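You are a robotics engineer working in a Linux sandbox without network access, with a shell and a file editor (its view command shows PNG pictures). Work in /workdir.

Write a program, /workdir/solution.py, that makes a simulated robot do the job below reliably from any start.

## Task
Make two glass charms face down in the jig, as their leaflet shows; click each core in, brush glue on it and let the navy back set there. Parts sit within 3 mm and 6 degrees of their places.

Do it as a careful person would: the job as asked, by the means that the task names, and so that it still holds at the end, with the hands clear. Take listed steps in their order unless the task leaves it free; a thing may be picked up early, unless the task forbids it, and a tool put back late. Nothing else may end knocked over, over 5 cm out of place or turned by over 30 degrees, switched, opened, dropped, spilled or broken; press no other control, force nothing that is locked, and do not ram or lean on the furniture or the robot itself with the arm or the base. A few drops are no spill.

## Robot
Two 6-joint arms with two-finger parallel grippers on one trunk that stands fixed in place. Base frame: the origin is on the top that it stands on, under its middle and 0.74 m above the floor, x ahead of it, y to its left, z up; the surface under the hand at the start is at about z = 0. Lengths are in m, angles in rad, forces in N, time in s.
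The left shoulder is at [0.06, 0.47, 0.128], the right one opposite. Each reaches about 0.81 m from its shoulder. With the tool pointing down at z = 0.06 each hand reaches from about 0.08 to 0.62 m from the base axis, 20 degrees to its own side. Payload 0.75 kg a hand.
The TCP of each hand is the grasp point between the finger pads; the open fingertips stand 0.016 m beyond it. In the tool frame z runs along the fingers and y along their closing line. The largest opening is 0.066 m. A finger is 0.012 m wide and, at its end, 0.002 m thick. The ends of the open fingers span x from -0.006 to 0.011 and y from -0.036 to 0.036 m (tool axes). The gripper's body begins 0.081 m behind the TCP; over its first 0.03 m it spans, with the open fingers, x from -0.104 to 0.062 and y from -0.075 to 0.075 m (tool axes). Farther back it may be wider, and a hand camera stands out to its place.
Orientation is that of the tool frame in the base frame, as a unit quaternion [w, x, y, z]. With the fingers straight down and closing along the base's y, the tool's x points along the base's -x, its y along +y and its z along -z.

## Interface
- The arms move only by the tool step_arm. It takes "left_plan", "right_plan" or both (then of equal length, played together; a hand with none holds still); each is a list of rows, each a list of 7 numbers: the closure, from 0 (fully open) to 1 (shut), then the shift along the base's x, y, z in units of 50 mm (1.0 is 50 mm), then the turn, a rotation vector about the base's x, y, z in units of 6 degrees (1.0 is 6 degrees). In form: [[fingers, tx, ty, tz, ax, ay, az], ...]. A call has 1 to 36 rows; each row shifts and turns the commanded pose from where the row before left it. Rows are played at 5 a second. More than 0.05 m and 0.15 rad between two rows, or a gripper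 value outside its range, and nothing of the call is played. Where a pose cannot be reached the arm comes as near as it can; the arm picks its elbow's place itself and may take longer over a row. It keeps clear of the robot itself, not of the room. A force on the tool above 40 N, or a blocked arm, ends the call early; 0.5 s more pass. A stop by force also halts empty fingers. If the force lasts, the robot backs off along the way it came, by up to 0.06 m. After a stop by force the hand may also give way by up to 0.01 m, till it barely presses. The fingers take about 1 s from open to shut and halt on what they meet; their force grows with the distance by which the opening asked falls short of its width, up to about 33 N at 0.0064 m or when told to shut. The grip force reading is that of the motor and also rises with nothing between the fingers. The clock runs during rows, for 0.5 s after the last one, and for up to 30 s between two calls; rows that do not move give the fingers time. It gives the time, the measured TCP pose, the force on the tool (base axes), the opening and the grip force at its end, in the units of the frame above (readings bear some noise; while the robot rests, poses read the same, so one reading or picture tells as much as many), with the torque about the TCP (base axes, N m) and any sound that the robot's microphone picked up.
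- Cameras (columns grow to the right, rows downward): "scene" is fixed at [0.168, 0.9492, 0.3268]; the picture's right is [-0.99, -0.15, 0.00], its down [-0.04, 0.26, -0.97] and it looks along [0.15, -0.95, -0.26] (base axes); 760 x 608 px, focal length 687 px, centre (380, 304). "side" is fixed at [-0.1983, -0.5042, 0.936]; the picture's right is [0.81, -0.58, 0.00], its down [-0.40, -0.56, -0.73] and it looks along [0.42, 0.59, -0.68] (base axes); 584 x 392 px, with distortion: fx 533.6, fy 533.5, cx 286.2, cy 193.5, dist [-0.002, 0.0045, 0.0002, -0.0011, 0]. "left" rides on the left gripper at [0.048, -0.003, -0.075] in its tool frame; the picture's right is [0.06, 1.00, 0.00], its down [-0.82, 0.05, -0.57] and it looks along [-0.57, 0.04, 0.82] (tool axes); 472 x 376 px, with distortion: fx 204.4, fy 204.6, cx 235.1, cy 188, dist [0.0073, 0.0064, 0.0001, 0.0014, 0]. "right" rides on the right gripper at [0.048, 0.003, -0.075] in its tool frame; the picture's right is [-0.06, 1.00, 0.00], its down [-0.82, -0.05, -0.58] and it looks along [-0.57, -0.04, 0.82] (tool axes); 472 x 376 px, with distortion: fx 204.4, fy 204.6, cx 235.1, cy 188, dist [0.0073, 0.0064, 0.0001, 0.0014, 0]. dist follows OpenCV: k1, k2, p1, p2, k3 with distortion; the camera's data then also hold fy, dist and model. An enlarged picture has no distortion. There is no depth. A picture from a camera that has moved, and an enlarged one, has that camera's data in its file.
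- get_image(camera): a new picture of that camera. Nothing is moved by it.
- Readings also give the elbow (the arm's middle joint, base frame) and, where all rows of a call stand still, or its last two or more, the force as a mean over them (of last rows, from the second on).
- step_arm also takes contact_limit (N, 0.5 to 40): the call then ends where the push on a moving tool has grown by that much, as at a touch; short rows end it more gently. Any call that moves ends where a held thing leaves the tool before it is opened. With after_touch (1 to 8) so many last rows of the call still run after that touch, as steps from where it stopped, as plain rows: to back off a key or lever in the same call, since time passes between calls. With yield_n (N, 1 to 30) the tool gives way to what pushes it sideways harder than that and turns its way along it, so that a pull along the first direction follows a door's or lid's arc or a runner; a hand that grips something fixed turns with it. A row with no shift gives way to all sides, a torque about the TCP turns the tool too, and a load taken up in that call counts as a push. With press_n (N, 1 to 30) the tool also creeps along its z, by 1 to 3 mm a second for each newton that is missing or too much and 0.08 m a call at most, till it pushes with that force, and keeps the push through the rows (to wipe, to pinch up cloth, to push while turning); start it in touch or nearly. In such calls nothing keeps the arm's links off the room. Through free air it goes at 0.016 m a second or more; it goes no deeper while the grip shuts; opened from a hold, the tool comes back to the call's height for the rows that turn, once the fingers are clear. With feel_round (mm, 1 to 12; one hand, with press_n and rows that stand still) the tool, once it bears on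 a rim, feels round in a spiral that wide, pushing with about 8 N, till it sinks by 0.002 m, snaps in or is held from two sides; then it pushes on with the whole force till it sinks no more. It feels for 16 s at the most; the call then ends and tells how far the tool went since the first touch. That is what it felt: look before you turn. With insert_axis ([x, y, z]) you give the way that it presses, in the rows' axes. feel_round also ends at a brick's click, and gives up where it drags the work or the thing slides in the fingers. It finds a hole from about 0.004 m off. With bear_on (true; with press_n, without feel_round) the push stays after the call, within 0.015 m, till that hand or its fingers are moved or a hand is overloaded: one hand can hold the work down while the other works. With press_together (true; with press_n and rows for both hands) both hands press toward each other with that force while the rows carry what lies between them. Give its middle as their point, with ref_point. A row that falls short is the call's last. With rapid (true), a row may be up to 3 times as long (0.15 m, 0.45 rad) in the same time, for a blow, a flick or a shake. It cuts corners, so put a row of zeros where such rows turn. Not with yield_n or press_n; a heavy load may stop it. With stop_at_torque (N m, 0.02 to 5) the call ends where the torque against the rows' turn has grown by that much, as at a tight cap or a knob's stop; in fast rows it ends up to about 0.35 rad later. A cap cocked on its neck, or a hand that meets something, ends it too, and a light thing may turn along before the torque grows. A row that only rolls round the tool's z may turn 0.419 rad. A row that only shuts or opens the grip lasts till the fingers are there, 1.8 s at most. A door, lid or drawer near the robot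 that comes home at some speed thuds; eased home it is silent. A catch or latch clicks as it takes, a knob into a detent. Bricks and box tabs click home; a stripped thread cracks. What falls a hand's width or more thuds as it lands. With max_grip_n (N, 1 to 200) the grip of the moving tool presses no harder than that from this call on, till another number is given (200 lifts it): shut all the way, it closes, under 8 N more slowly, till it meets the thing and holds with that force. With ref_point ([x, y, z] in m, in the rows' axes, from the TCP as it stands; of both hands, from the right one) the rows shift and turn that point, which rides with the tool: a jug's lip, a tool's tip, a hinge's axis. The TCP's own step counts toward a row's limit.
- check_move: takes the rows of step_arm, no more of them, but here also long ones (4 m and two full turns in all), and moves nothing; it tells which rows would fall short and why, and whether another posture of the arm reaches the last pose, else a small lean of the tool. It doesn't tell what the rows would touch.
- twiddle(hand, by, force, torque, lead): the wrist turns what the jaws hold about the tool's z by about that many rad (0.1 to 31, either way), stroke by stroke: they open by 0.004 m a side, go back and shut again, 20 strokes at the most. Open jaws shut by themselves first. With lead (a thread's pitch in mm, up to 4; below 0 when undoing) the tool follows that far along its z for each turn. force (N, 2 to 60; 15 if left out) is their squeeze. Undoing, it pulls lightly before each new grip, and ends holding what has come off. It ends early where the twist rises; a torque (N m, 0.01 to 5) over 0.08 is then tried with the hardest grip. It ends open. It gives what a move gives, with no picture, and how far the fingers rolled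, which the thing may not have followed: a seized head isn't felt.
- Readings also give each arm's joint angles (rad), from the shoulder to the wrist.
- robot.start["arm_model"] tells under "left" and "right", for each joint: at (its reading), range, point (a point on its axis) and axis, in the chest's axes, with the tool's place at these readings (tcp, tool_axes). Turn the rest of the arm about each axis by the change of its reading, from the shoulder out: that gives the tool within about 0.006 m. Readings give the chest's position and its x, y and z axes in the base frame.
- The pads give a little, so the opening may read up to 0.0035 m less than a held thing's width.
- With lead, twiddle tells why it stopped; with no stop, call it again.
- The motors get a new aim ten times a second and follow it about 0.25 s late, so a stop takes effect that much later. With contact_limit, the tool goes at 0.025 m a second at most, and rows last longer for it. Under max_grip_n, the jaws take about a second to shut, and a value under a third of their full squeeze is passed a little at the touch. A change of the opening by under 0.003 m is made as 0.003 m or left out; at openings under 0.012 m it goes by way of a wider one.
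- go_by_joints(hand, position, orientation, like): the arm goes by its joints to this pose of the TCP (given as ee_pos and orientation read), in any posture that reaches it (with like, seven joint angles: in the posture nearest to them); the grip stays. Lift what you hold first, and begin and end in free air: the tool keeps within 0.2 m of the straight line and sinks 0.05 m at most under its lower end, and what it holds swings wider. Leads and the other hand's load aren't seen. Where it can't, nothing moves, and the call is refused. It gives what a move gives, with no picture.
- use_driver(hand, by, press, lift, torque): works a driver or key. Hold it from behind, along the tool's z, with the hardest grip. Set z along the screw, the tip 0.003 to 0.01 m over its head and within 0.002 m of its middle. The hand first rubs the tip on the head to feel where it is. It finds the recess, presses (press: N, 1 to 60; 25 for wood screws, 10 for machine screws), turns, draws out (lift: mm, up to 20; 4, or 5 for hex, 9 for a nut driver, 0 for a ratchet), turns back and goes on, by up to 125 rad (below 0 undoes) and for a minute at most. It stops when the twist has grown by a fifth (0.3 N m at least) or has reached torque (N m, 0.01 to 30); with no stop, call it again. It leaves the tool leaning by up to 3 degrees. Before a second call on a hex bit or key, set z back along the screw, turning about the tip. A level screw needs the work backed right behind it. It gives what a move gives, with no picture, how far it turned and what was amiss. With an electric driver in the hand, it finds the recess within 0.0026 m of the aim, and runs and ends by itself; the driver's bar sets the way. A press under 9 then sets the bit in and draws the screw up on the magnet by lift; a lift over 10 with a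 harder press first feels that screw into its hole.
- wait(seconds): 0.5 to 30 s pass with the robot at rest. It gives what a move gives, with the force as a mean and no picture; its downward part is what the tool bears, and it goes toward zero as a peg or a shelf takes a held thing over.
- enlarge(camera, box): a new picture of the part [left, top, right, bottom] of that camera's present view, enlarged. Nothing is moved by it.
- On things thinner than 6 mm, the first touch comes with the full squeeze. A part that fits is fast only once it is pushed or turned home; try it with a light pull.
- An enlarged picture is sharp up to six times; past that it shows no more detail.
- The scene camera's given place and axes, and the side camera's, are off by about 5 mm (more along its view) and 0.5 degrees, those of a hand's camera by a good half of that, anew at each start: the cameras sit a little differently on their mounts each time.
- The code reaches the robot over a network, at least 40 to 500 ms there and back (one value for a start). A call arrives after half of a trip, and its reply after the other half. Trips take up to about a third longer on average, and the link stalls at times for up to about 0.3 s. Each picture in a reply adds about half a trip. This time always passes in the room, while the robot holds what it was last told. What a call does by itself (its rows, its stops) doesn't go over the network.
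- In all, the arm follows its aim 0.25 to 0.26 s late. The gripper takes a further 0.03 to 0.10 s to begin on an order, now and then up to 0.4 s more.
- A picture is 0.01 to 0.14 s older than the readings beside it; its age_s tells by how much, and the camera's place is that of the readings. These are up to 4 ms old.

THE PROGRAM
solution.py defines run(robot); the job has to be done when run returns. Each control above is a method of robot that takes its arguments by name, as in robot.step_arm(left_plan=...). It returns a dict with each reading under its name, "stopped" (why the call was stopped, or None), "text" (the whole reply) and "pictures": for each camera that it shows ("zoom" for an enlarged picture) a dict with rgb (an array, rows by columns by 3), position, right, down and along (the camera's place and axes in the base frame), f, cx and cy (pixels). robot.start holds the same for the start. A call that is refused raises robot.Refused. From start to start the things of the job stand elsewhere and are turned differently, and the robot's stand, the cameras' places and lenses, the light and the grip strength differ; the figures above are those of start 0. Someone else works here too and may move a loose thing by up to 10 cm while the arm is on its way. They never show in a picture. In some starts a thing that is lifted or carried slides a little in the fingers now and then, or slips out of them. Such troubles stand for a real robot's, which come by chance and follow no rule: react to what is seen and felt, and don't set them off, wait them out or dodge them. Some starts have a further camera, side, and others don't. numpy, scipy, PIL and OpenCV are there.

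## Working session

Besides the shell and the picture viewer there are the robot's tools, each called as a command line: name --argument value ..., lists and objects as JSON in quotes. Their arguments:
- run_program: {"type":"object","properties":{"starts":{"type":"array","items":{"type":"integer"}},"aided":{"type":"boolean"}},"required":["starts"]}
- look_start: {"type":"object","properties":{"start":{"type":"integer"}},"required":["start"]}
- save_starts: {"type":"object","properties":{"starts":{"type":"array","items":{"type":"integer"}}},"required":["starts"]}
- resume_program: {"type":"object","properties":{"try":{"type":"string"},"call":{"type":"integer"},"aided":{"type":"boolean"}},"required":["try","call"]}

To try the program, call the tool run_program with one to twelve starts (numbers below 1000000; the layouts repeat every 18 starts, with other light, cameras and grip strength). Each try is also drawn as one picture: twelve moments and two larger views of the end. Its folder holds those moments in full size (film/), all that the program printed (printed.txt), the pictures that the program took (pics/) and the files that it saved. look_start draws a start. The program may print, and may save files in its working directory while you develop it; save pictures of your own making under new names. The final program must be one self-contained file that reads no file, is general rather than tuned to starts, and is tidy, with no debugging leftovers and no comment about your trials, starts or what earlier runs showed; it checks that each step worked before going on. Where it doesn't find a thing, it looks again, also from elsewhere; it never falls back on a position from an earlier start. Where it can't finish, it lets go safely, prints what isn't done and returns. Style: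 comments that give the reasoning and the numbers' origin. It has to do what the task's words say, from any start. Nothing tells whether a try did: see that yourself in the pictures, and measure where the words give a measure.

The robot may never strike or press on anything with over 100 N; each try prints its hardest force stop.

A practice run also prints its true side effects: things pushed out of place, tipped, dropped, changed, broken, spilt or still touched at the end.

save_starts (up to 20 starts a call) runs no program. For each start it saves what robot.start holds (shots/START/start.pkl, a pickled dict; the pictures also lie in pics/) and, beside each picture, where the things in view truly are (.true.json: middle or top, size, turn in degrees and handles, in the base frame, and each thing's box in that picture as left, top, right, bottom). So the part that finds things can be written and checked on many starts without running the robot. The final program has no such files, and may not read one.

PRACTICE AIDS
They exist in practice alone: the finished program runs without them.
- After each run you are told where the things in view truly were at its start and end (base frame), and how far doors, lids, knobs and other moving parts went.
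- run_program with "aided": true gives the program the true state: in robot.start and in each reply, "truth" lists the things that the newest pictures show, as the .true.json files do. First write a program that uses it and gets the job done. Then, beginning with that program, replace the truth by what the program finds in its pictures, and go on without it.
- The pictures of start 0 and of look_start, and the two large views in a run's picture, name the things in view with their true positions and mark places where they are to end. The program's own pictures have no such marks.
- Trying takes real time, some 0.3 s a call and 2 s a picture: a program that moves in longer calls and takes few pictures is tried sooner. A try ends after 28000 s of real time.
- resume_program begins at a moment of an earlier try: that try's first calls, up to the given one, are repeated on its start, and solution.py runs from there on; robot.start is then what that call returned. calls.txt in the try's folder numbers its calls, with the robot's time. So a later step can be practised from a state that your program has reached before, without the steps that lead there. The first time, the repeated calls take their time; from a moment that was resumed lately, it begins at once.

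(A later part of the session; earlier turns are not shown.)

View /workdir/runs/002_start1/pics/000_scene.png

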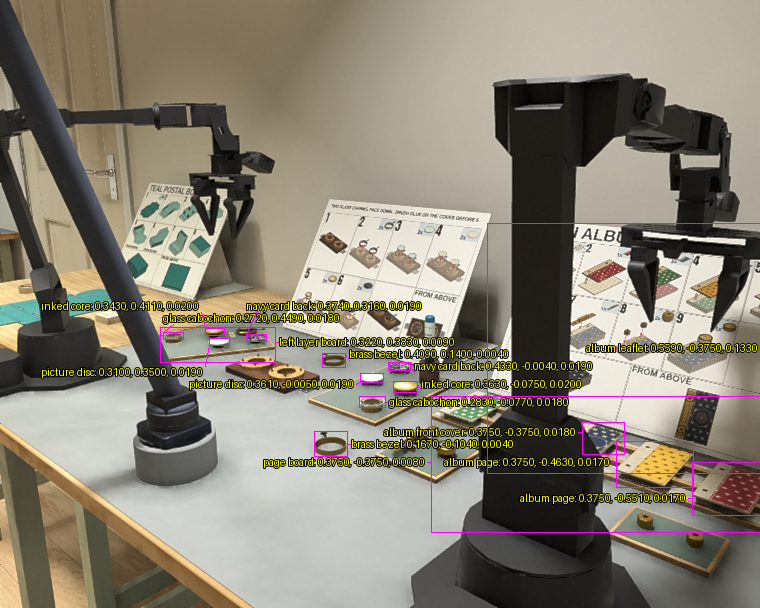

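View /workdir/runs/002_start1/pics/000_left.png

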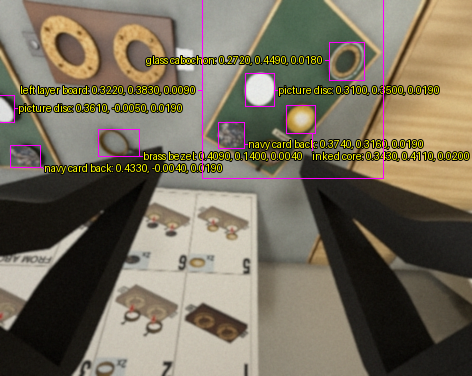

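```bash
cd /workdir; mkdir -p tools view; cat > tools/over.py <<'E'
import pickle,json,glob,numpy as np,cv2
for s in range(18):
    d=pickle.load(open(f'shots/{s}/start.pkl','rb'))
    print('== start',s,list(d['pictures']),'L',d['left_ee_pos'],d['left_orientation'],'R',d['right_ee_pos'],'chest',d['chest position'], 'sh', d['arm_model']['left']['point'][1],d['arm_model']['right']['point'][1])
    for c,p in d['pictures'].items():
        if c in('scene','side'): print('   ',c,p['position'],p['along'],p['f'],p['rgb'].shape)
        else: print('   ',c,p['f'],p['cx'],p['cy'],p['rgb'].shape,p.get('dist'))
    t=json.load(open(f'shots/{s}/pics/000_scene.true.json'))['things']
    for x in t:
        if 'album' in x['name'] or x['name'] in('page board','nut board'): continue
        print('      ',x['name'],x['centre'],x['size'],x['yaw'],{k:v for k,v in x.items() if k not in('name','centre','size','yaw','tilt','box')})
E
python3 tools/over.py
```

```text
== start 0 ['scene', 'right', 'left', 'side'] L [0.2739, 0.3737, 0.3429] [-0.003, 0.001, 1.0, 0.002] R [0.3957, -0.4699, 0.2043] chest [-0.0001, 0.0, 0.1278] sh [0.06, 0.47, 0.0] [0.06, -0.47, 0.0]
    scene [0.168  0.9492 0.3268] [ 0.1496 -0.9535 -0.2617] 686.9 (608, 760, 3)
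    right 204.4 235.1 188.0 (376, 472, 3) [0.0073 0.0064 0.0001 0.0014 0.    ]
    left 204.4 235.1 188.0 (376, 472, 3) [0.0073 0.0064 0.0001 0.0014 0.    ]
    side [-0.1983 -0.5042  0.936 ] [ 0.4242  0.5936 -0.6839] 533.6 (392, 584, 3)
       brass bezel [0.447, 0.153, 0.004] [0.043, 0.062, 0.008] 99.0 {'foot_top_z': [0.0, 0.008]}
       glass cabochon [0.224, 0.382, 0.018] [0.038, 0.038, 0.007] -82.0 {'foot_top_z': [0.014, 0.021]}
       picture disc [0.313, 0.324, 0.019] [0.038, 0.038, 0.001] -82.0 {'foot_top_z': [0.018, 0.019]}
       navy card back [0.384, 0.333, 0.019] [0.038, 0.038, 0.001] -82.0 {'foot_top_z': [0.018, 0.019]}
       brass bezel [0.192, 0.097, 0.004] [0.043, 0.062, 0.008] 159.0 {'foot_top_z': [0.0, 0.008]}
       glass cabochon [0.33, -0.083, 0.018] [0.038, 0.038, 0.007] -93.0 {'foot_top_z': [0.014, 0.021]}
       picture disc [0.413, -0.017, 0.019] [0.038, 0.038, 0.001] -93.0 {'foot_top_z': [0.018, 0.019]}
       navy card back [0.485, -0.02, 0.019] [0.038, 0.038, 0.001] -93.0 {'foot_top_z': [0.018, 0.019]}
       inked core [0.303, 0.393, 0.02] [0.038, 0.038, 0.003] -82.0 {'foot_top_z': [0.018, 0.021]}
       inked core [0.41, -0.087, 0.02] [0.038, 0.038, 0.003] -93.0 {'foot_top_z': [0.018, 0.021]}
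== start 1 ['scene', 'right', 'left', 'side'] L [0.3161, 0.3174, 0.2405] [-0.003, 0.0, 1.0, 0.003] R [0.3961, -0.4697, 0.2046] chest [0.0, -0.0, 0.1279] sh [0.06, 0.47, 0.0] [0.06, -0.47, 0.0]
    scene [-0.4075 -0.7038  0.4149] [ 0.7244  0.6391 -0.2584] 669.6 (608, 760, 3)
    right 204.4 235.1 188.0 (376, 472, 3) [0.0073 0.0064 0.0001 0.0014 0.    ]
    left 204.4 235.1 188.0 (376, 472, 3) [0.0073 0.0064 0.0001 0.0014 0.    ]
    side [-0.4465 -0.6681  1.1039] [ 0.5529  0.4685 -0.689 ] 533.6 (392, 584, 3)
       brass bezel [0.409, 0.14, 0.004] [0.043, 0.062, 0.008] -16.0 {'foot_top_z': [0.0, 0.008]}
       glass cabochon [0.272, 0.449, 0.018] [0.038, 0.038, 0.007] -118.0 {'foot_top_z': [0.014, 0.021]}
       picture disc [0.31, 0.35, 0.019] [0.038, 0.038, 0.001] -118.0 {'foot_top_z': [0.018, 0.019]}
       navy card back [0.374, 0.316, 0.019] [0.038, 0.038, 0.001] -118.0 {'foot_top_z': [0.018, 0.019]}
       brass bezel [0.167, -0.104, 0.004] [0.043, 0.062, 0.008] -29.0 {'foot_top_z': [0.0, 0.008]}
       glass cabochon [0.283, -0.077, 0.018] [0.038, 0.038, 0.007] -89.0 {'foot_top_z': [0.014, 0.021]}
       picture disc [0.361, -0.005, 0.019] [0.038, 0.038, 0.001] -89.0 {'foot_top_z': [0.018, 0.019]}
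       navy card back [0.433, -0.004, 0.019] [0.038, 0.038, 0.001] -89.0 {'foot_top_z': [0.018, 0.019]}
       inked core [0.343, 0.411, 0.02] [0.038, 0.038, 0.003] -118.0 {'foot_top_z': [0.018, 0.021]}
       inked core [0.363, -0.075, 0.02] [0.038, 0.038, 0.003] -89.0 {'foot_top_z': [0.018, 0.021]}
       left layer board [0.322, 0.383, 0.009] [0.14, 0.215, 0.018] -118.0 {'foot_top_z': [0.0, 0.018]}
== start 2 ['scene', 'right', 'left', 'side'] L [0.3097, 0.3997, 0.2607] [-0.004, 0.001, 1.0, 0.002] R [0.396, -0.4696, 0.2044] chest [-0.0001, -0.0002, 0.1282] sh [0.06, 0.47, 0.0] [0.06, -0.47, 0.0]
    scene [0.0274 0.8526 0.4891] [ 0.2693 -0.838  -0.4746] 648.2 (608, 760, 3)
    right 204.4 235.1 188.0 (376, 472, 3) [0.0073 0.0064 0.0001 0.0014 0.    ]
    left 204.4 235.1 188.0 (376, 472, 3) [0.0073 0.0064 0.0001 0.0014 0.    ]
    side [-0.1922 -0.5608  0.8153] [ 0.5431  0.5531 -0.6318] 491.7 (392, 584, 3)
       brass bezel [0.177, 0.315, 0.006] [0.043, 0.062, 0.008] 99.0 {'foot_top_z': [-0.006, 0.018]}
       glass cabochon [0.215, 0.418, 0.018] [0.038, 0.038, 0.007] -83.0 {'foot_top_z': [0.014, 0.021]}
       picture disc [0.304, 0.359, 0.019] [0.038, 0.038, 0.001] -83.0 {'foot_top_z': [0.018, 0.019]}
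       navy card back [0.375, 0.368, 0.019] [0.038, 0.038, 0.001] -83.0 {'foot_top_z': [0.018, 0.019]}
       brass bezel [0.2, 0.001, 0.004] [0.043, 0.062, 0.008] 162.0 {'foot_top_z': [0.0, 0.008]}
       glass cabochon [0.304, -0.028, 0.018] [0.038, 0.038, 0.007] -93.0 {'foot_top_z': [0.014, 0.021]}
       picture disc [0.387, 0.038, 0.019] [0.038, 0.038, 0.001] -93.0 {'foot_top_z': [0.018, 0.019]}
       navy card back [0.459, 0.035, 0.019] [0.038, 0.038, 0.001] -93.0 {'foot_top_z': [0.018, 0.019]}
       inked core [0.295, 0.428, 0.02] [0.038, 0.038, 0.003] -83.0 {'foot_top_z': [0.018, 0.021]}
       inked core [0.384, -0.032, 0.02] [0.038, 0.038, 0.003] -93.0 {'foot_top_z': [0.018, 0.021]}
       sample charm [0.368, 0.438, 0.014] [0.043, 0.061, 0.013] -83.0 {'foot_top_z': [0.008, 0.021]}
== start 3 ['scene', 'right', 'left', 'side'] L [0.3472, 0.3688, 0.3087] [-0.004, 0.0, 1.0, 0.003] R [0.3959, -0.4701, 0.2048] chest [-0.0001, -0.0002, 0.1281] sh [0.06, 0.47, 0.0] [0.06, -0.47, 0.0]
    scene [0.3473 0.8966 0.4259] [-0.1878 -0.9002 -0.3928] 743.9 (608, 760, 3)
    right 204.4 235.1 188.0 (376, 472, 3) [0.0073 0.0064 0.0001 0.0014 0.    ]
    left 204.4 235.1 188.0 (376, 472, 3) [0.0073 0.0064 0.0001 0.0014 0.    ]
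    side [-0.3325 -0.5361  0.8076] [ 0.4861  0.6404 -0.5947] 533.6 (392, 584, 3)
       brass bezel [0.108, 0.164, 0.004] [0.043, 0.062, 0.008] -178.0 {'foot_top_z': [0.0, 0.008]}
       glass cabochon [0.207, 0.392, 0.018] [0.038, 0.038, 0.007] -69.0 {'foot_top_z': [0.014, 0.021]}
       picture disc [0.307, 0.355, 0.019] [0.038, 0.038, 0.001] -69.0 {'foot_top_z': [0.018, 0.019]}
       navy card back [0.374, 0.381, 0.019] [0.038, 0.038, 0.001] -69.0 {'foot_top_z': [0.018, 0.019]}
       brass bezel [0.411, 0.147, 0.004] [0.043, 0.062, 0.008] -1.0 {'foot_top_z': [0.0, 0.008]}
       glass cabochon [0.235, -0.088, 0.018] [0.038, 0.038, 0.007] -74.0 {'foot_top_z': [0.014, 0.021]}
       picture disc [0.293, 0.002, 0.019] [0.038, 0.038, 0.001] -74.0 {'foot_top_z': [0.018, 0.019]}
       navy card back [0.362, 0.021, 0.019] [0.038, 0.038, 0.001] -74.0 {'foot_top_z': [0.018, 0.019]}
       inked core [0.281, 0.421, 0.02] [0.038, 0.038, 0.003] -69.0 {'foot_top_z': [0.018, 0.021]}
       inked core [0.312, -0.066, 0.02] [0.038, 0.038, 0.003] -74.0 {'foot_top_z': [0.018, 0.021]}
== start 4 ['scene', 'right', 'left', 'side'] L [0.3229, 0.4055, 0.3302] [-0.003, 0.0, 1.0, 0.002] R [0.3958, -0.4694, 0.2045] chest [-0.0001, -0.0001, 0.1279] sh [0.06, 0.47, 0.0] [0.06, -0.47, 0.0]
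    scene [-0.3567 -0.6981  0.366 ] [ 0.7067  0.6831 -0.1844] 604.0 (608, 760, 3)
    right 204.4 235.1 188.0 (376, 472, 3) [0.0073 0.0064 0.0001 0.0014 0.    ]
    left 204.4 235.1 188.0 (376, 472, 3) [0.0073 0.0064 0.0001 0.0014 0.    ]
    side [-0.024  -0.5737  0.8763] [ 0.3346  0.5749 -0.7467] 488.1 (392, 584, 3)
       brass bezel [0.219, 0.258, 0.006] [0.043, 0.062, 0.008] 138.0 {'foot_top_z': [-0.005, 0.017]}
       glass cabochon [0.237, 0.388, 0.018] [0.038, 0.038, 0.007] -72.0 {'foot_top_z': [0.014, 0.021]}
       picture disc [0.335, 0.345, 0.019] [0.038, 0.038, 0.001] -72.0 {'foot_top_z': [0.018, 0.019]}
       navy card back [0.403, 0.367, 0.019] [0.038, 0.038, 0.001] -72.0 {'foot_top_z': [0.018, 0.019]}
       brass bezel [0.441, 0.119, 0.004] [0.043, 0.062, 0.008] -45.0 {'foot_top_z': [0.0, 0.008]}
       glass cabochon [0.311, -0.063, 0.018] [0.038, 0.038, 0.007] -89.0 {'foot_top_z': [0.014, 0.021]}
       picture disc [0.39, 0.009, 0.019] [0.038, 0.038, 0.001] -89.0 {'foot_top_z': [0.018, 0.019]}
       navy card back [0.462, 0.01, 0.019] [0.038, 0.038, 0.001] -89.0 {'foot_top_z': [0.018, 0.019]}
       inked core [0.314, 0.412, 0.02] [0.038, 0.038, 0.003] -72.0 {'foot_top_z': [0.018, 0.021]}
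       inked core [0.391, -0.061, 0.02] [0.038, 0.038, 0.003] -89.0 {'foot_top_z': [0.018, 0.021]}
== start 5 ['scene', 'right', 'left', 'side'] L [0.3119, 0.4856, 0.2587] [-0.004, 0.0, 1.0, -0.001] R [0.3957, -0.4694, 0.2044] chest [-0.0002, -0.0, 0.1279] sh [0.06, 0.47, 0.0] [0.06, -0.47, 0.0]
    scene [-0.0629  0.8866  0.4903] [ 0.3236 -0.843  -0.4298] 829.6 (608, 760, 3)
    right 204.4 235.1 188.0 (376, 472, 3) [0.0073 0.0064 0.0001 0.0014 0.    ]
    left 204.4 235.1 188.0 (376, 472, 3) [0.0073 0.0064 0.0001 0.0014 0.    ]
    side [-0.258  -0.5084  0.8659] [ 0.475  0.591 -0.652] 533.6 (392, 584, 3)
       brass bezel [0.169, 0.304, 0.008] [0.043, 0.062, 0.008] 74.0 {'foot_top_z': [-0.002, 0.019]}
       glass cabochon [0.226, 0.405, 0.018] [0.038, 0.038, 0.007] -103.0 {'foot_top_z': [0.014, 0.021]}
       picture disc [0.288, 0.319, 0.019] [0.038, 0.038, 0.001] -103.0 {'foot_top_z': [0.018, 0.019]}
       navy card back [0.358, 0.302, 0.019] [0.038, 0.038, 0.001] -103.0 {'foot_top_z': [0.018, 0.019]}
       brass bezel [0.387, 0.141, 0.004] [0.043, 0.062, 0.008] -44.0 {'foot_top_z': [0.0, 0.008]}
       glass cabochon [0.229, -0.065, 0.018] [0.038, 0.038, 0.007] -96.0 {'foot_top_z': [0.014, 0.021]}
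       picture disc [0.316, -0.003, 0.019] [0.038, 0.038, 0.001] -96.0 {'foot_top_z': [0.018, 0.019]}
       navy card back [0.387, -0.011, 0.019] [0.038, 0.038, 0.001] -96.0 {'foot_top_z': [0.018, 0.019]}
       inked core [0.304, 0.387, 0.02] [0.038, 0.038, 0.003] -103.0 {'foot_top_z': [0.018, 0.021]}
       inked core [0.309, -0.073, 0.02] [0.038, 0.038, 0.003] -96.0 {'foot_top_z': [0.018, 0.021]}
== start 6 ['scene', 'right', 'left', 'side'] L [0.3466, 0.3982, 0.2879] [-0.003, 0.0, 1.0, 0.0] R [0.3959, -0.47, 0.2048] chest [0.0001, -0.0001, 0.1279] sh [0.06, 0.47, 0.0] [0.06, -0.47, 0.0]
    scene [0.5712 0.7442 0.5112] [-0.4248 -0.7429 -0.5174] 805.6 (608, 760, 3)
    right 204.4 235.1 188.0 (376, 472, 3) [0.0073 0.0064 0.0001 0.0014 0.    ]
    left 204.4 235.1 188.0 (376, 472, 3) [0.0073 0.0064 0.0001 0.0014 0.    ]
    side [-0.1535 -0.6353  0.7504] [ 0.501   0.6275 -0.5961] 503.0 (392, 584, 3)
       brass bezel [0.405, 0.185, 0.004] [0.043, 0.062, 0.008] -65.0 {'foot_top_z': [0.0, 0.008]}
       glass cabochon [0.187, 0.374, 0.018] [0.038, 0.038, 0.007] -88.0 {'foot_top_z': [0.014, 0.021]}
       picture disc [0.269, 0.307, 0.019] [0.038, 0.038, 0.001] -88.0 {'foot_top_z': [0.018, 0.019]}
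       navy card back [0.341, 0.309, 0.019] [0.038, 0.038, 0.001] -88.0 {'foot_top_z': [0.018, 0.019]}
       brass bezel [0.379, -0.065, 0.008] [0.043, 0.062, 0.008] -175.0 {'foot_top_z': [0.0, 0.017]}
       glass cabochon [0.18, -0.086, 0.018] [0.038, 0.038, 0.007] -80.0 {'foot_top_z': [0.014, 0.021]}
       picture disc [0.247, -0.004, 0.019] [0.038, 0.038, 0.001] -80.0 {'foot_top_z': [0.018, 0.019]}
       navy card back [0.318, 0.009, 0.019] [0.038, 0.038, 0.001] -80.0 {'foot_top_z': [0.018, 0.019]}
       inked core [0.267, 0.377, 0.02] [0.038, 0.038, 0.003] -88.0 {'foot_top_z': [0.018, 0.021]}
       inked core [0.259, -0.073, 0.02] [0.038, 0.038, 0.003] -80.0 {'foot_top_z': [0.018, 0.021]}
== start 7 ['scene', 'right', 'left', 'side'] L [0.3655, 0.4342, 0.2566] [-0.005, 0.001, 1.0, 0.001] R [0.2898, 0.005, 0.2144] chest [0.0, 0.0, 0.1281] sh [0.06, 0.47, 0.0] [0.06, -0.47, 0.0]
    scene [-0.1258  1.1867  0.5105] [ 0.3323 -0.8836 -0.33  ] 835.2 (608, 760, 3)
    right 204.4 235.1 188.0 (376, 472, 3) [0.0073 0.0064 0.0001 0.0014 0.    ]
    left 204.4 235.1 188.0 (376, 472, 3) [0.0073 0.0064 0.0001 0.0014 0.    ]
    side [ 0.4561 -0.443   0.5861] [-0.2973  0.7359 -0.6083] 474.8 (392, 584, 3)
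       brass bezel [0.403, 0.253, 0.004] [0.043, 0.062, 0.008] -39.0 {'foot_top_z': [0.0, 0.008]}
       glass cabochon [0.202, 0.436, 0.018] [0.038, 0.038, 0.007] -87.0 {'foot_top_z': [0.014, 0.021]}
       picture disc [0.285, 0.37, 0.019] [0.038, 0.038, 0.001] -87.0 {'foot_top_z': [0.018, 0.019]}
       navy card back [0.357, 0.373, 0.019] [0.038, 0.038, 0.001] -87.0 {'foot_top_z': [0.018, 0.019]}
       brass bezel [0.284, -0.033, 0.012] [0.043, 0.062, 0.008] 48.0 {'foot_top_z': [0.008, 0.016]}
       glass cabochon [0.194, -0.042, 0.018] [0.038, 0.038, 0.007] -109.0 {'foot_top_z': [0.014, 0.021]}
       picture disc [0.292, -0.002, 0.019] [0.038, 0.038, 0.001] -109.0 {'foot_top_z': [0.018, 0.019]}
       navy card back [0.361, -0.026, 0.019] [0.038, 0.038, 0.001] -109.0 {'foot_top_z': [0.018, 0.019]}
       inked core [0.282, 0.44, 0.02] [0.038, 0.038, 0.003] -87.0 {'foot_top_z': [0.018, 0.021]}
       inked core [0.27, -0.068, 0.02] [0.038, 0.038, 0.003] -109.0 {'foot_top_z': [0.018, 0.021]}
       brush glue [0.331, -0.089, 0.068] [0.016, 0.016, 0.108] -109.0 {'foot_top_z': [0.014, 0.122]}
       right layer board [0.276, -0.034, 0.022] [0.14, 0.215, 0.044] -109.0 {'foot_top_z': [0.0, 0.044]}
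       sample charm [0.355, 0.443, 0.014] [0.043, 0.061, 0.013] -87.0 {'foot_top_z': [0.008, 0.021]}
       left layer board [0.278, 0.405, 0.009] [0.14, 0.215, 0.018] -87.0 {'foot_top_z': [0.0, 0.018]}
       spine strap [0.235, -0.199, 0.021] [0.013, 0.09, 0.009] -90.0 {'foot_top_z': [0.016, 0.025]}
== start 8 ['scene', 'right', 'left', 'side'] L [0.2799, 0.312, 0.3452] [-0.003, -0.001, 1.0, 0.003] R [0.3959, -0.47, 0.204] chest [-0.0, -0.0001, 0.128] sh [0.06, 0.47, 0.0] [0.06, -0.47, 0.0]
    scene [-0.1178  1.1599  0.634 ] [ 0.3286 -0.8344 -0.4425] 835.2 (608, 760, 3)
    right 204.4 235.1 188.0 (376, 472, 3) [0.0073 0.0064 0.0001 0.0014 0.    ]
    left 204.4 235.1 188.0 (376, 472, 3) [0.0073 0.0064 0.0001 0.0014 0.    ]
    side [-0.3507 -0.6489  1.1165] [ 0.5235  0.4892 -0.6976] 533.6 (392, 584, 3)
       brass bezel [0.463, 0.216, 0.004] [0.043, 0.062, 0.008] -27.0 {'foot_top_z': [0.0, 0.008]}
       glass cabochon [0.276, 0.457, 0.018] [0.038, 0.038, 0.007] -111.0 {'foot_top_z': [0.014, 0.021]}
       picture disc [0.326, 0.363, 0.019] [0.038, 0.038, 0.001] -111.0 {'foot_top_z': [0.018, 0.019]}
       navy card back [0.393, 0.337, 0.019] [0.038, 0.038, 0.001] -111.0 {'foot_top_z': [0.018, 0.019]}
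       brass bezel [0.267, 0.132, 0.004] [0.043, 0.062, 0.008] -153.0 {'foot_top_z': [0.0, 0.008]}
       glass cabochon [0.228, -0.057, 0.018] [0.038, 0.038, 0.007] -95.0 {'foot_top_z': [0.014, 0.021]}
       picture disc [0.314, 0.006, 0.019] [0.038, 0.038, 0.001] -95.0 {'foot_top_z': [0.018, 0.019]}
       navy card back [0.386, 0.0, 0.019] [0.038, 0.038, 0.001] -95.0 {'foot_top_z': [0.018, 0.019]}
       inked core [0.351, 0.428, 0.02] [0.038, 0.038, 0.003] -111.0 {'foot_top_z': [0.018, 0.021]}
       inked core [0.308, -0.064, 0.02] [0.038, 0.038, 0.003] -95.0 {'foot_top_z': [0.018, 0.021]}
== start 9 ['scene', 'right', 'left', 'side'] L [0.2843, 0.3074, 0.3436] [-0.004, 0.0, 1.0, 0.004] R [0.396, -0.4704, 0.2046] chest [-0.0002, 0.0001, 0.128] sh [0.06, 0.47, 0.0] [0.06, -0.47, 0.0]
    scene [0.0978 0.8369 0.4057] [ 0.2395 -0.8984 -0.3682] 748.7 (608, 760, 3)
    right 204.4 235.1 188.0 (376, 472, 3) [0.0073 0.0064 0.0001 0.0014 0.    ]
    left 204.4 235.1 188.0 (376, 472, 3) [0.0073 0.0064 0.0001 0.0014 0.    ]
    side [-0.1106 -0.5636  0.8513] [ 0.3238  0.6726 -0.6654] 533.6 (392, 584, 3)
       brass bezel [0.415, 0.097, 0.004] [0.043, 0.062, 0.008] 91.0 {'foot_top_z': [0.0, 0.008]}
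       glass cabochon [0.17, 0.351, 0.018] [0.038, 0.038, 0.007] -77.0 {'foot_top_z': [0.014, 0.021]}
       picture disc [0.264, 0.3, 0.019] [0.038, 0.038, 0.001] -77.0 {'foot_top_z': [0.018, 0.019]}
       navy card back [0.334, 0.316, 0.019] [0.038, 0.038, 0.001] -77.0 {'foot_top_z': [0.018, 0.019]}
       brass bezel [0.2, 0.191, 0.004] [0.043, 0.062, 0.008] 62.0 {'foot_top_z': [0.0, 0.008]}
       glass cabochon [0.235, -0.08, 0.018] [0.038, 0.038, 0.007] -83.0 {'foot_top_z': [0.014, 0.021]}
       picture disc [0.306, -0.001, 0.019] [0.038, 0.038, 0.001] -83.0 {'foot_top_z': [0.018, 0.019]}
       navy card back [0.378, 0.008, 0.019] [0.038, 0.038, 0.001] -83.0 {'foot_top_z': [0.018, 0.019]}
       inked core [0.248, 0.369, 0.02] [0.038, 0.038, 0.003] -77.0 {'foot_top_z': [0.018, 0.021]}
       inked core [0.315, -0.071, 0.02] [0.038, 0.038, 0.003] -83.0 {'foot_top_z': [0.018, 0.021]}
== start 10 ['scene', 'right', 'left', 'side'] L [0.3356, 0.4767, 0.3389] [-0.004, -0.001, 1.0, 0.0] R [0.396, -0.4696, 0.2043] chest [0.0002, -0.0002, 0.128] sh [0.06, 0.47, 0.0] [0.06, -0.47, 0.0]
    scene [-0.3472 -0.706   0.5643] [ 0.6525  0.6657 -0.3621] 644.5 (608, 760, 3)
    right 204.4 235.1 188.0 (376, 472, 3) [0.0073 0.0064 0.0001 0.0014 0.    ]
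    left 204.4 235.1 188.0 (376, 472, 3) [0.0073 0.0064 0.0001 0.0014 0.    ]
    side [-0.6169  1.0051  1.3213] [ 0.527  -0.5129 -0.6777] 533.6 (392, 584, 3)
       brass bezel [0.408, 0.092, 0.004] [0.043, 0.062, 0.008] -137.0 {'foot_top_z': [0.0, 0.008]}
       glass cabochon [0.212, 0.45, 0.018] [0.038, 0.038, 0.007] -88.0 {'foot_top_z': [0.014, 0.021]}
       picture disc [0.294, 0.383, 0.019] [0.038, 0.038, 0.001] -88.0 {'foot_top_z': [0.018, 0.019]}
       navy card back [0.366, 0.385, 0.019] [0.038, 0.038, 0.001] -88.0 {'foot_top_z': [0.018, 0.019]}
       brass bezel [0.144, 0.102, 0.004] [0.043, 0.062, 0.008] 92.0 {'foot_top_z': [0.0, 0.008]}
       glass cabochon [0.25, -0.08, 0.018] [0.038, 0.038, 0.007] -90.0 {'foot_top_z': [0.014, 0.021]}
       picture disc [0.33, -0.01, 0.019] [0.038, 0.038, 0.001] -90.0 {'foot_top_z': [0.018, 0.019]}
       navy card back [0.402, -0.01, 0.019] [0.038, 0.038, 0.001] -90.0 {'foot_top_z': [0.018, 0.019]}
       inked core [0.292, 0.453, 0.02] [0.038, 0.038, 0.003] -88.0 {'foot_top_z': [0.018, 0.021]}
       inked core [0.33, -0.08, 0.02] [0.038, 0.038, 0.003] -90.0 {'foot_top_z': [0.018, 0.021]}
== start 11 ['scene', 'right', 'left', 'side'] L [0.3279, 0.4431, 0.2949] [-0.004, 0.001, 1.0, 0.0] R [0.396, -0.4701, 0.2045] chest [-0.0001, 0.0, 0.1281] sh [0.06, 0.47, 0.0] [0.06, -0.47, 0.0]
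    scene [-0.2936 -0.7157  0.5231] [ 0.6439  0.6806 -0.3496] 663.8 (608, 760, 3)
    right 204.4 235.1 188.0 (376, 472, 3) [0.0073 0.0064 0.0001 0.0014 0.    ]
    left 204.4 235.1 188.0 (376, 472, 3) [0.0073 0.0064 0.0001 0.0014 0.    ]
    side [ 0.2928 -0.7201  0.7949] [-0.0377  0.7917 -0.6097] 533.6 (392, 584, 3)
       brass bezel [0.248, 0.277, 0.004] [0.043, 0.062, 0.008] -47.0 {'foot_top_z': [0.0, 0.008]}
       glass cabochon [0.247, 0.465, 0.018] [0.038, 0.038, 0.007] -100.0 {'foot_top_z': [0.014, 0.021]}
       picture disc [0.313, 0.382, 0.019] [0.038, 0.038, 0.001] -100.0 {'foot_top_z': [0.018, 0.019]}
       navy card back [0.383, 0.369, 0.019] [0.038, 0.038, 0.001] -100.0 {'foot_top_z': [0.018, 0.019]}
       brass bezel [0.385, 0.131, 0.004] [0.043, 0.062, 0.008] 32.0 {'foot_top_z': [0.0, 0.008]}
       glass cabochon [0.241, -0.089, 0.018] [0.038, 0.038, 0.007] -90.0 {'foot_top_z': [0.014, 0.021]}
       picture disc [0.321, -0.02, 0.019] [0.038, 0.038, 0.001] -90.0 {'foot_top_z': [0.018, 0.019]}
       navy card back [0.393, -0.02, 0.019] [0.038, 0.038, 0.001] -90.0 {'foot_top_z': [0.018, 0.019]}
       inked core [0.325, 0.451, 0.02] [0.038, 0.038, 0.003] -100.0 {'foot_top_z': [0.018, 0.021]}
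       inked core [0.321, -0.09, 0.02] [0.038, 0.038, 0.003] -90.0 {'foot_top_z': [0.018, 0.021]}
== start 12 ['scene', 'right', 'left', 'side'] L [0.3005, 0.4612, 0.2989] [-0.004, 0.0, 1.0, 0.002] R [0.3959, -0.4697, 0.205] chest [0.0001, 0.0, 0.128] sh [0.06, 0.47, 0.0] [0.06, -0.47, 0.0]
    scene [0.035  0.9691 0.3815] [ 0.2847 -0.907  -0.3104] 809.3 (608, 760, 3)
    right 204.4 235.1 188.0 (376, 472, 3) [0.0073 0.0064 0.0001 0.0014 0.    ]
    left 204.4 235.1 188.0 (376, 472, 3) [0.0073 0.0064 0.0001 0.0014 0.    ]
    side [-0.2493 -0.6041  0.8138] [ 0.573   0.5559 -0.6022] 533.3 (392, 584, 3)
       brass bezel [0.375, 0.475, 0.004] [0.043, 0.062, 0.008] 80.0 {'foot_top_z': [0.0, 0.008]}
       glass cabochon [0.253, 0.374, 0.018] [0.038, 0.038, 0.007] -84.0 {'foot_top_z': [0.014, 0.021]}
       picture disc [0.34, 0.313, 0.019] [0.038, 0.038, 0.001] -84.0 {'foot_top_z': [0.018, 0.019]}
       navy card back [0.412, 0.321, 0.019] [0.038, 0.038, 0.001] -84.0 {'foot_top_z': [0.018, 0.019]}
       brass bezel [0.152, -0.032, 0.004] [0.043, 0.062, 0.008] 145.0 {'foot_top_z': [0.0, 0.008]}
       glass cabochon [0.253, -0.093, 0.018] [0.038, 0.038, 0.007] -91.0 {'foot_top_z': [0.014, 0.021]}
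       picture disc [0.334, -0.024, 0.019] [0.038, 0.038, 0.001] -91.0 {'foot_top_z': [0.018, 0.019]}
       navy card back [0.406, -0.024, 0.019] [0.038, 0.038, 0.001] -91.0 {'foot_top_z': [0.018, 0.019]}
       inked core [0.333, 0.383, 0.02] [0.038, 0.038, 0.003] -84.0 {'foot_top_z': [0.018, 0.021]}
       inked core [0.333, -0.094, 0.02] [0.038, 0.038, 0.003] -91.0 {'foot_top_z': [0.018, 0.021]}
== start 13 ['scene', 'right', 'left', 'side'] L [0.3512, 0.3827, 0.3253] [-0.004, -0.001, 1.0, 0.001] R [0.2897, 0.0069, 0.2151] chest [0.0001, 0.0001, 0.128] sh [0.06, 0.47, 0.0] [0.06, -0.47, 0.0]
    scene [0.2454 0.9825 0.4163] [-0.0024 -0.9357 -0.3527] 803.7 (608, 760, 3)
    right 204.4 235.1 188.0 (376, 472, 3) [0.0073 0.0064 0.0001 0.0014 0.    ]
    left 204.4 235.1 188.0 (376, 472, 3) [0.0073 0.0064 0.0001 0.0014 0.    ]
    side [-0.4115 -0.5162  1.4693] [ 0.4051  0.4136 -0.8154] 533.6 (392, 584, 3)
       brass bezel [0.141, 0.134, 0.004] [0.043, 0.062, 0.008] -50.0 {'foot_top_z': [0.0, 0.008]}
       glass cabochon [0.241, 0.447, 0.018] [0.038, 0.038, 0.007] -100.0 {'foot_top_z': [0.014, 0.021]}
       picture disc [0.308, 0.364, 0.019] [0.038, 0.038, 0.001] -100.0 {'foot_top_z': [0.018, 0.019]}
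       navy card back [0.379, 0.352, 0.019] [0.038, 0.038, 0.001] -100.0 {'foot_top_z': [0.018, 0.019]}
       brass bezel [0.389, 0.154, 0.004] [0.043, 0.062, 0.008] 173.0 {'foot_top_z': [0.0, 0.008]}
       glass cabochon [0.125, -0.07, 0.018] [0.038, 0.038, 0.007] -90.0 {'foot_top_z': [0.014, 0.021]}
       picture disc [0.206, -0.001, 0.019] [0.038, 0.038, 0.001] -90.0 {'foot_top_z': [0.018, 0.019]}
       navy card back [0.278, -0.002, 0.019] [0.038, 0.038, 0.001] -90.0 {'foot_top_z': [0.018, 0.019]}
       inked core [0.32, 0.433, 0.02] [0.038, 0.038, 0.003] -100.0 {'foot_top_z': [0.018, 0.021]}
       inked core [0.205, -0.071, 0.02] [0.038, 0.038, 0.003] -90.0 {'foot_top_z': [0.018, 0.021]}
       brush glue [0.27, -0.071, 0.068] [0.016, 0.016, 0.108] -90.0 {'foot_top_z': [0.014, 0.122]}
       right layer board [0.2, -0.036, 0.022] [0.14, 0.215, 0.044] -90.0 {'foot_top_z': [0.0, 0.044]}
       spine strap [0.235, -0.199, 0.021] [0.013, 0.09, 0.009] -90.0 {'foot_top_z': [0.016, 0.025]}
       charm leaflet [0.557, 0.109, 0.133] [0.42, 0.193, 0.265] -92.0 {'foot_top_z': [0.0, 0.265]}
       sample charm [0.393, 0.421, 0.014] [0.043, 0.061, 0.013] -100.0 {'foot_top_z': [0.008, 0.021]}
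== start 14 ['scene', 'right', 'left', 'side'] L [0.2791, 0.4182, 0.3259] [-0.003, -0.002, 1.0, 0.001] R [0.2904, 0.0044, 0.2154] chest [0.0001, 0.0, 0.1281] sh [0.06, 0.47, 0.0] [0.06, -0.47, 0.0]
    scene [0.138  0.9001 0.4029] [ 0.1036 -0.9336 -0.3429] 800.5 (608, 760, 3)
    right 204.4 235.1 188.0 (376, 472, 3) [0.0073 0.0064 0.0001 0.0014 0.    ]
    left 204.4 235.1 188.0 (376, 472, 3) [0.0073 0.0064 0.0001 0.0014 0.    ]
    side [-0.1436 -0.2494  0.7494] [ 0.4366  0.5253 -0.7304] 466.7 (392, 584, 3)
       brass bezel [0.2, 0.145, 0.004] [0.043, 0.062, 0.008] -145.0 {'foot_top_z': [0.0, 0.008]}
       glass cabochon [0.161, 0.36, 0.018] [0.038, 0.038, 0.007] -78.0 {'foot_top_z': [0.014, 0.021]}
       picture disc [0.254, 0.309, 0.019] [0.038, 0.038, 0.001] -78.0 {'foot_top_z': [0.018, 0.019]}
       navy card back [0.324, 0.324, 0.019] [0.038, 0.038, 0.001] -78.0 {'foot_top_z': [0.018, 0.019]}
       brass bezel [0.375, 0.203, 0.004] [0.043, 0.062, 0.008] 178.0 {'foot_top_z': [0.0, 0.008]}
       glass cabochon [0.208, -0.086, 0.018] [0.038, 0.038, 0.007] -86.0 {'foot_top_z': [0.014, 0.021]}
       picture disc [0.283, -0.011, 0.019] [0.038, 0.038, 0.001] -86.0 {'foot_top_z': [0.018, 0.019]}
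       navy card back [0.355, -0.006, 0.019] [0.038, 0.038, 0.001] -86.0 {'foot_top_z': [0.018, 0.019]}
       inked core [0.239, 0.377, 0.02] [0.038, 0.038, 0.003] -78.0 {'foot_top_z': [0.018, 0.021]}
       inked core [0.288, -0.081, 0.02] [0.038, 0.038, 0.003] -86.0 {'foot_top_z': [0.018, 0.021]}
       brush glue [0.353, -0.076, 0.068] [0.016, 0.016, 0.108] -86.0 {'foot_top_z': [0.014, 0.122]}
       right layer board [0.281, -0.046, 0.022] [0.14, 0.215, 0.044] -86.0 {'foot_top_z': [0.0, 0.044]}
       spine strap [0.235, -0.199, 0.021] [0.013, 0.09, 0.009] -90.0 {'foot_top_z': [0.016, 0.025]}
       sample charm [0.312, 0.393, 0.014] [0.043, 0.061, 0.013] -78.0 {'foot_top_z': [0.008, 0.021]}
       charm leaflet [0.558, 0.118, 0.133] [0.42, 0.193, 0.265] -94.0 {'foot_top_z': [0.0, 0.265]}
== start 15 ['scene', 'right', 'left', 'side'] L [0.3536, 0.4461, 0.2767] [-0.004, 0.0, 1.0, 0.001] R [0.3959, -0.4701, 0.2051] chest [-0.0, 0.0002, 0.128] sh [0.06, 0.47, 0.0] [0.06, -0.47, 0.0]
    scene [-0.407  -0.6521  0.5673] [ 0.6873  0.6226 -0.3741] 602.2 (608, 760, 3)
    right 204.4 235.1 188.0 (376, 472, 3) [0.0073 0.0064 0.0001 0.0014 0.    ]
    left 204.4 235.1 188.0 (376, 472, 3) [0.0073 0.0064 0.0001 0.0014 0.    ]
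    side [-0.679   1.0317  1.2257] [ 0.5718 -0.5281 -0.6279] 533.6 (392, 584, 3)
       brass bezel [0.417, 0.176, 0.004] [0.043, 0.062, 0.008] 149.0 {'foot_top_z': [0.0, 0.008]}
       glass cabochon [0.22, 0.432, 0.018] [0.038, 0.038, 0.007] -110.0 {'foot_top_z': [0.014, 0.021]}
       picture disc [0.27, 0.339, 0.019] [0.038, 0.038, 0.001] -110.0 {'foot_top_z': [0.018, 0.019]}
       navy card back [0.338, 0.314, 0.019] [0.038, 0.038, 0.001] -110.0 {'foot_top_z': [0.018, 0.019]}
       brass bezel [0.148, 0.194, 0.004] [0.043, 0.062, 0.008] -136.0 {'foot_top_z': [0.0, 0.008]}
       glass cabochon [0.228, -0.063, 0.018] [0.038, 0.038, 0.007] -100.0 {'foot_top_z': [0.014, 0.021]}
       picture disc [0.319, -0.008, 0.019] [0.038, 0.038, 0.001] -100.0 {'foot_top_z': [0.018, 0.019]}
       navy card back [0.39, -0.02, 0.019] [0.038, 0.038, 0.001] -100.0 {'foot_top_z': [0.018, 0.019]}
       inked core [0.295, 0.404, 0.02] [0.038, 0.038, 0.003] -110.0 {'foot_top_z': [0.018, 0.021]}
       inked core [0.307, -0.077, 0.02] [0.038, 0.038, 0.003] -100.0 {'foot_top_z': [0.018, 0.021]}
== start 16 ['scene', 'right', 'left', 'side'] L [0.2732, 0.4047, 0.287] [-0.003, 0.0, 1.0, 0.001] R [0.396, -0.4703, 0.2047] chest [-0.0001, 0.0001, 0.128] sh [0.06, 0.47, 0.0] [0.06, -0.47, 0.0]
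    scene [-0.3808 -0.7075  0.3265] [ 0.7093  0.6876 -0.1549] 603.0 (608, 760, 3)
    right 204.4 235.1 188.0 (376, 472, 3) [0.0073 0.0064 0.0001 0.0014 0.    ]
    left 204.4 235.1 188.0 (376, 472, 3) [0.0073 0.0064 0.0001 0.0014 0.    ]
    side [-0.3623 -0.6511  1.1383] [ 0.5022  0.4998 -0.7057] 533.6 (392, 584, 3)
       brass bezel [0.233, 0.377, 0.012] [0.043, 0.062, 0.008] 33.0 {'foot_top_z': [0.008, 0.016]}
       glass cabochon [0.208, 0.458, 0.018] [0.038, 0.038, 0.007] -102.0 {'foot_top_z': [0.014, 0.021]}
       picture disc [0.272, 0.373, 0.019] [0.038, 0.038, 0.001] -102.0 {'foot_top_z': [0.018, 0.019]}
       navy card back [0.343, 0.359, 0.019] [0.038, 0.038, 0.001] -102.0 {'foot_top_z': [0.018, 0.019]}
       brass bezel [0.392, 0.03, 0.009] [0.043, 0.062, 0.008] -95.0 {'foot_top_z': [-0.001, 0.018]}
       glass cabochon [0.25, -0.094, 0.018] [0.038, 0.038, 0.007] -87.0 {'foot_top_z': [0.014, 0.021]}
       picture disc [0.327, -0.021, 0.019] [0.038, 0.038, 0.001] -87.0 {'foot_top_z': [0.018, 0.019]}
       navy card back [0.399, -0.017, 0.019] [0.038, 0.038, 0.001] -87.0 {'foot_top_z': [0.018, 0.019]}
       inked core [0.287, 0.442, 0.02] [0.038, 0.038, 0.003] -102.0 {'foot_top_z': [0.018, 0.021]}
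       inked core [0.33, -0.091, 0.02] [0.038, 0.038, 0.003] -87.0 {'foot_top_z': [0.018, 0.021]}
== start 17 ['scene', 'right', 'left', 'side'] L [0.3072, 0.3961, 0.3008] [-0.004, 0.001, 1.0, 0.002] R [0.3958, -0.4707, 0.2046] chest [-0.0001, 0.0001, 0.128] sh [0.06, 0.47, 0.0] [0.06, -0.47, 0.0]
    scene [-0.4294 -0.6948  0.4746] [ 0.6981  0.6586 -0.2809] 603.1 (608, 760, 3)
    right 204.4 235.1 188.0 (376, 472, 3) [0.0073 0.0064 0.0001 0.0014 0.    ]
    left 204.4 235.1 188.0 (376, 472, 3) [0.0073 0.0064 0.0001 0.0014 0.    ]
    side [-0.0541 -0.5561  0.9393] [ 0.2783  0.6365 -0.7193] 533.6 (392, 584, 3)
       brass bezel [0.403, 0.135, 0.004] [0.043, 0.062, 0.008] -157.0 {'foot_top_z': [0.0, 0.008]}
       glass cabochon [0.208, 0.437, 0.018] [0.038, 0.038, 0.007] -81.0 {'foot_top_z': [0.014, 0.021]}
       picture disc [0.298, 0.381, 0.019] [0.038, 0.038, 0.001] -81.0 {'foot_top_z': [0.018, 0.019]}
       navy card back [0.369, 0.393, 0.019] [0.038, 0.038, 0.001] -81.0 {'foot_top_z': [0.018, 0.019]}
       brass bezel [0.118, 0.194, 0.004] [0.043, 0.062, 0.008] 43.0 {'foot_top_z': [0.0, 0.008]}
       glass cabochon [0.268, -0.091, 0.018] [0.038, 0.038, 0.007] -88.0 {'foot_top_z': [0.014, 0.021]}
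       picture disc [0.345, -0.018, 0.019] [0.038, 0.038, 0.001] -88.0 {'foot_top_z': [0.018, 0.019]}
       navy card back [0.417, -0.016, 0.019] [0.038, 0.038, 0.001] -88.0 {'foot_top_z': [0.018, 0.019]}
       inked core [0.287, 0.45, 0.02] [0.038, 0.038, 0.003] -81.0 {'foot_top_z': [0.018, 0.021]}
       inked core [0.348, -0.088, 0.02] [0.038, 0.038, 0.003] -88.0 {'foot_top_z': [0.018, 0.021]}
```

```bash
cd /workdir; python3 - <<'E'
import pickle,numpy as np,cv2
for part in range(2):
    ims=[]
    for s in range(part*9,part*9+9):
        d=pickle.load(open(f'shots/{s}/start.pkl','rb'))
        im=cv2.resize(d['pictures']['scene']['rgb'],(640,512),interpolation=cv2.INTER_AREA)[:,:,::-1].copy()
        cv2.putText(im,str(s),(5,30),0,1,(0,0,255),2)
        ims.append(im)
    cv2.imwrite(f'view/scenes{part}.png',np.vstack([np.hstack(ims[i*3:i*3+3]) for i in range(3)]))
E
```

```text
(no output)
```

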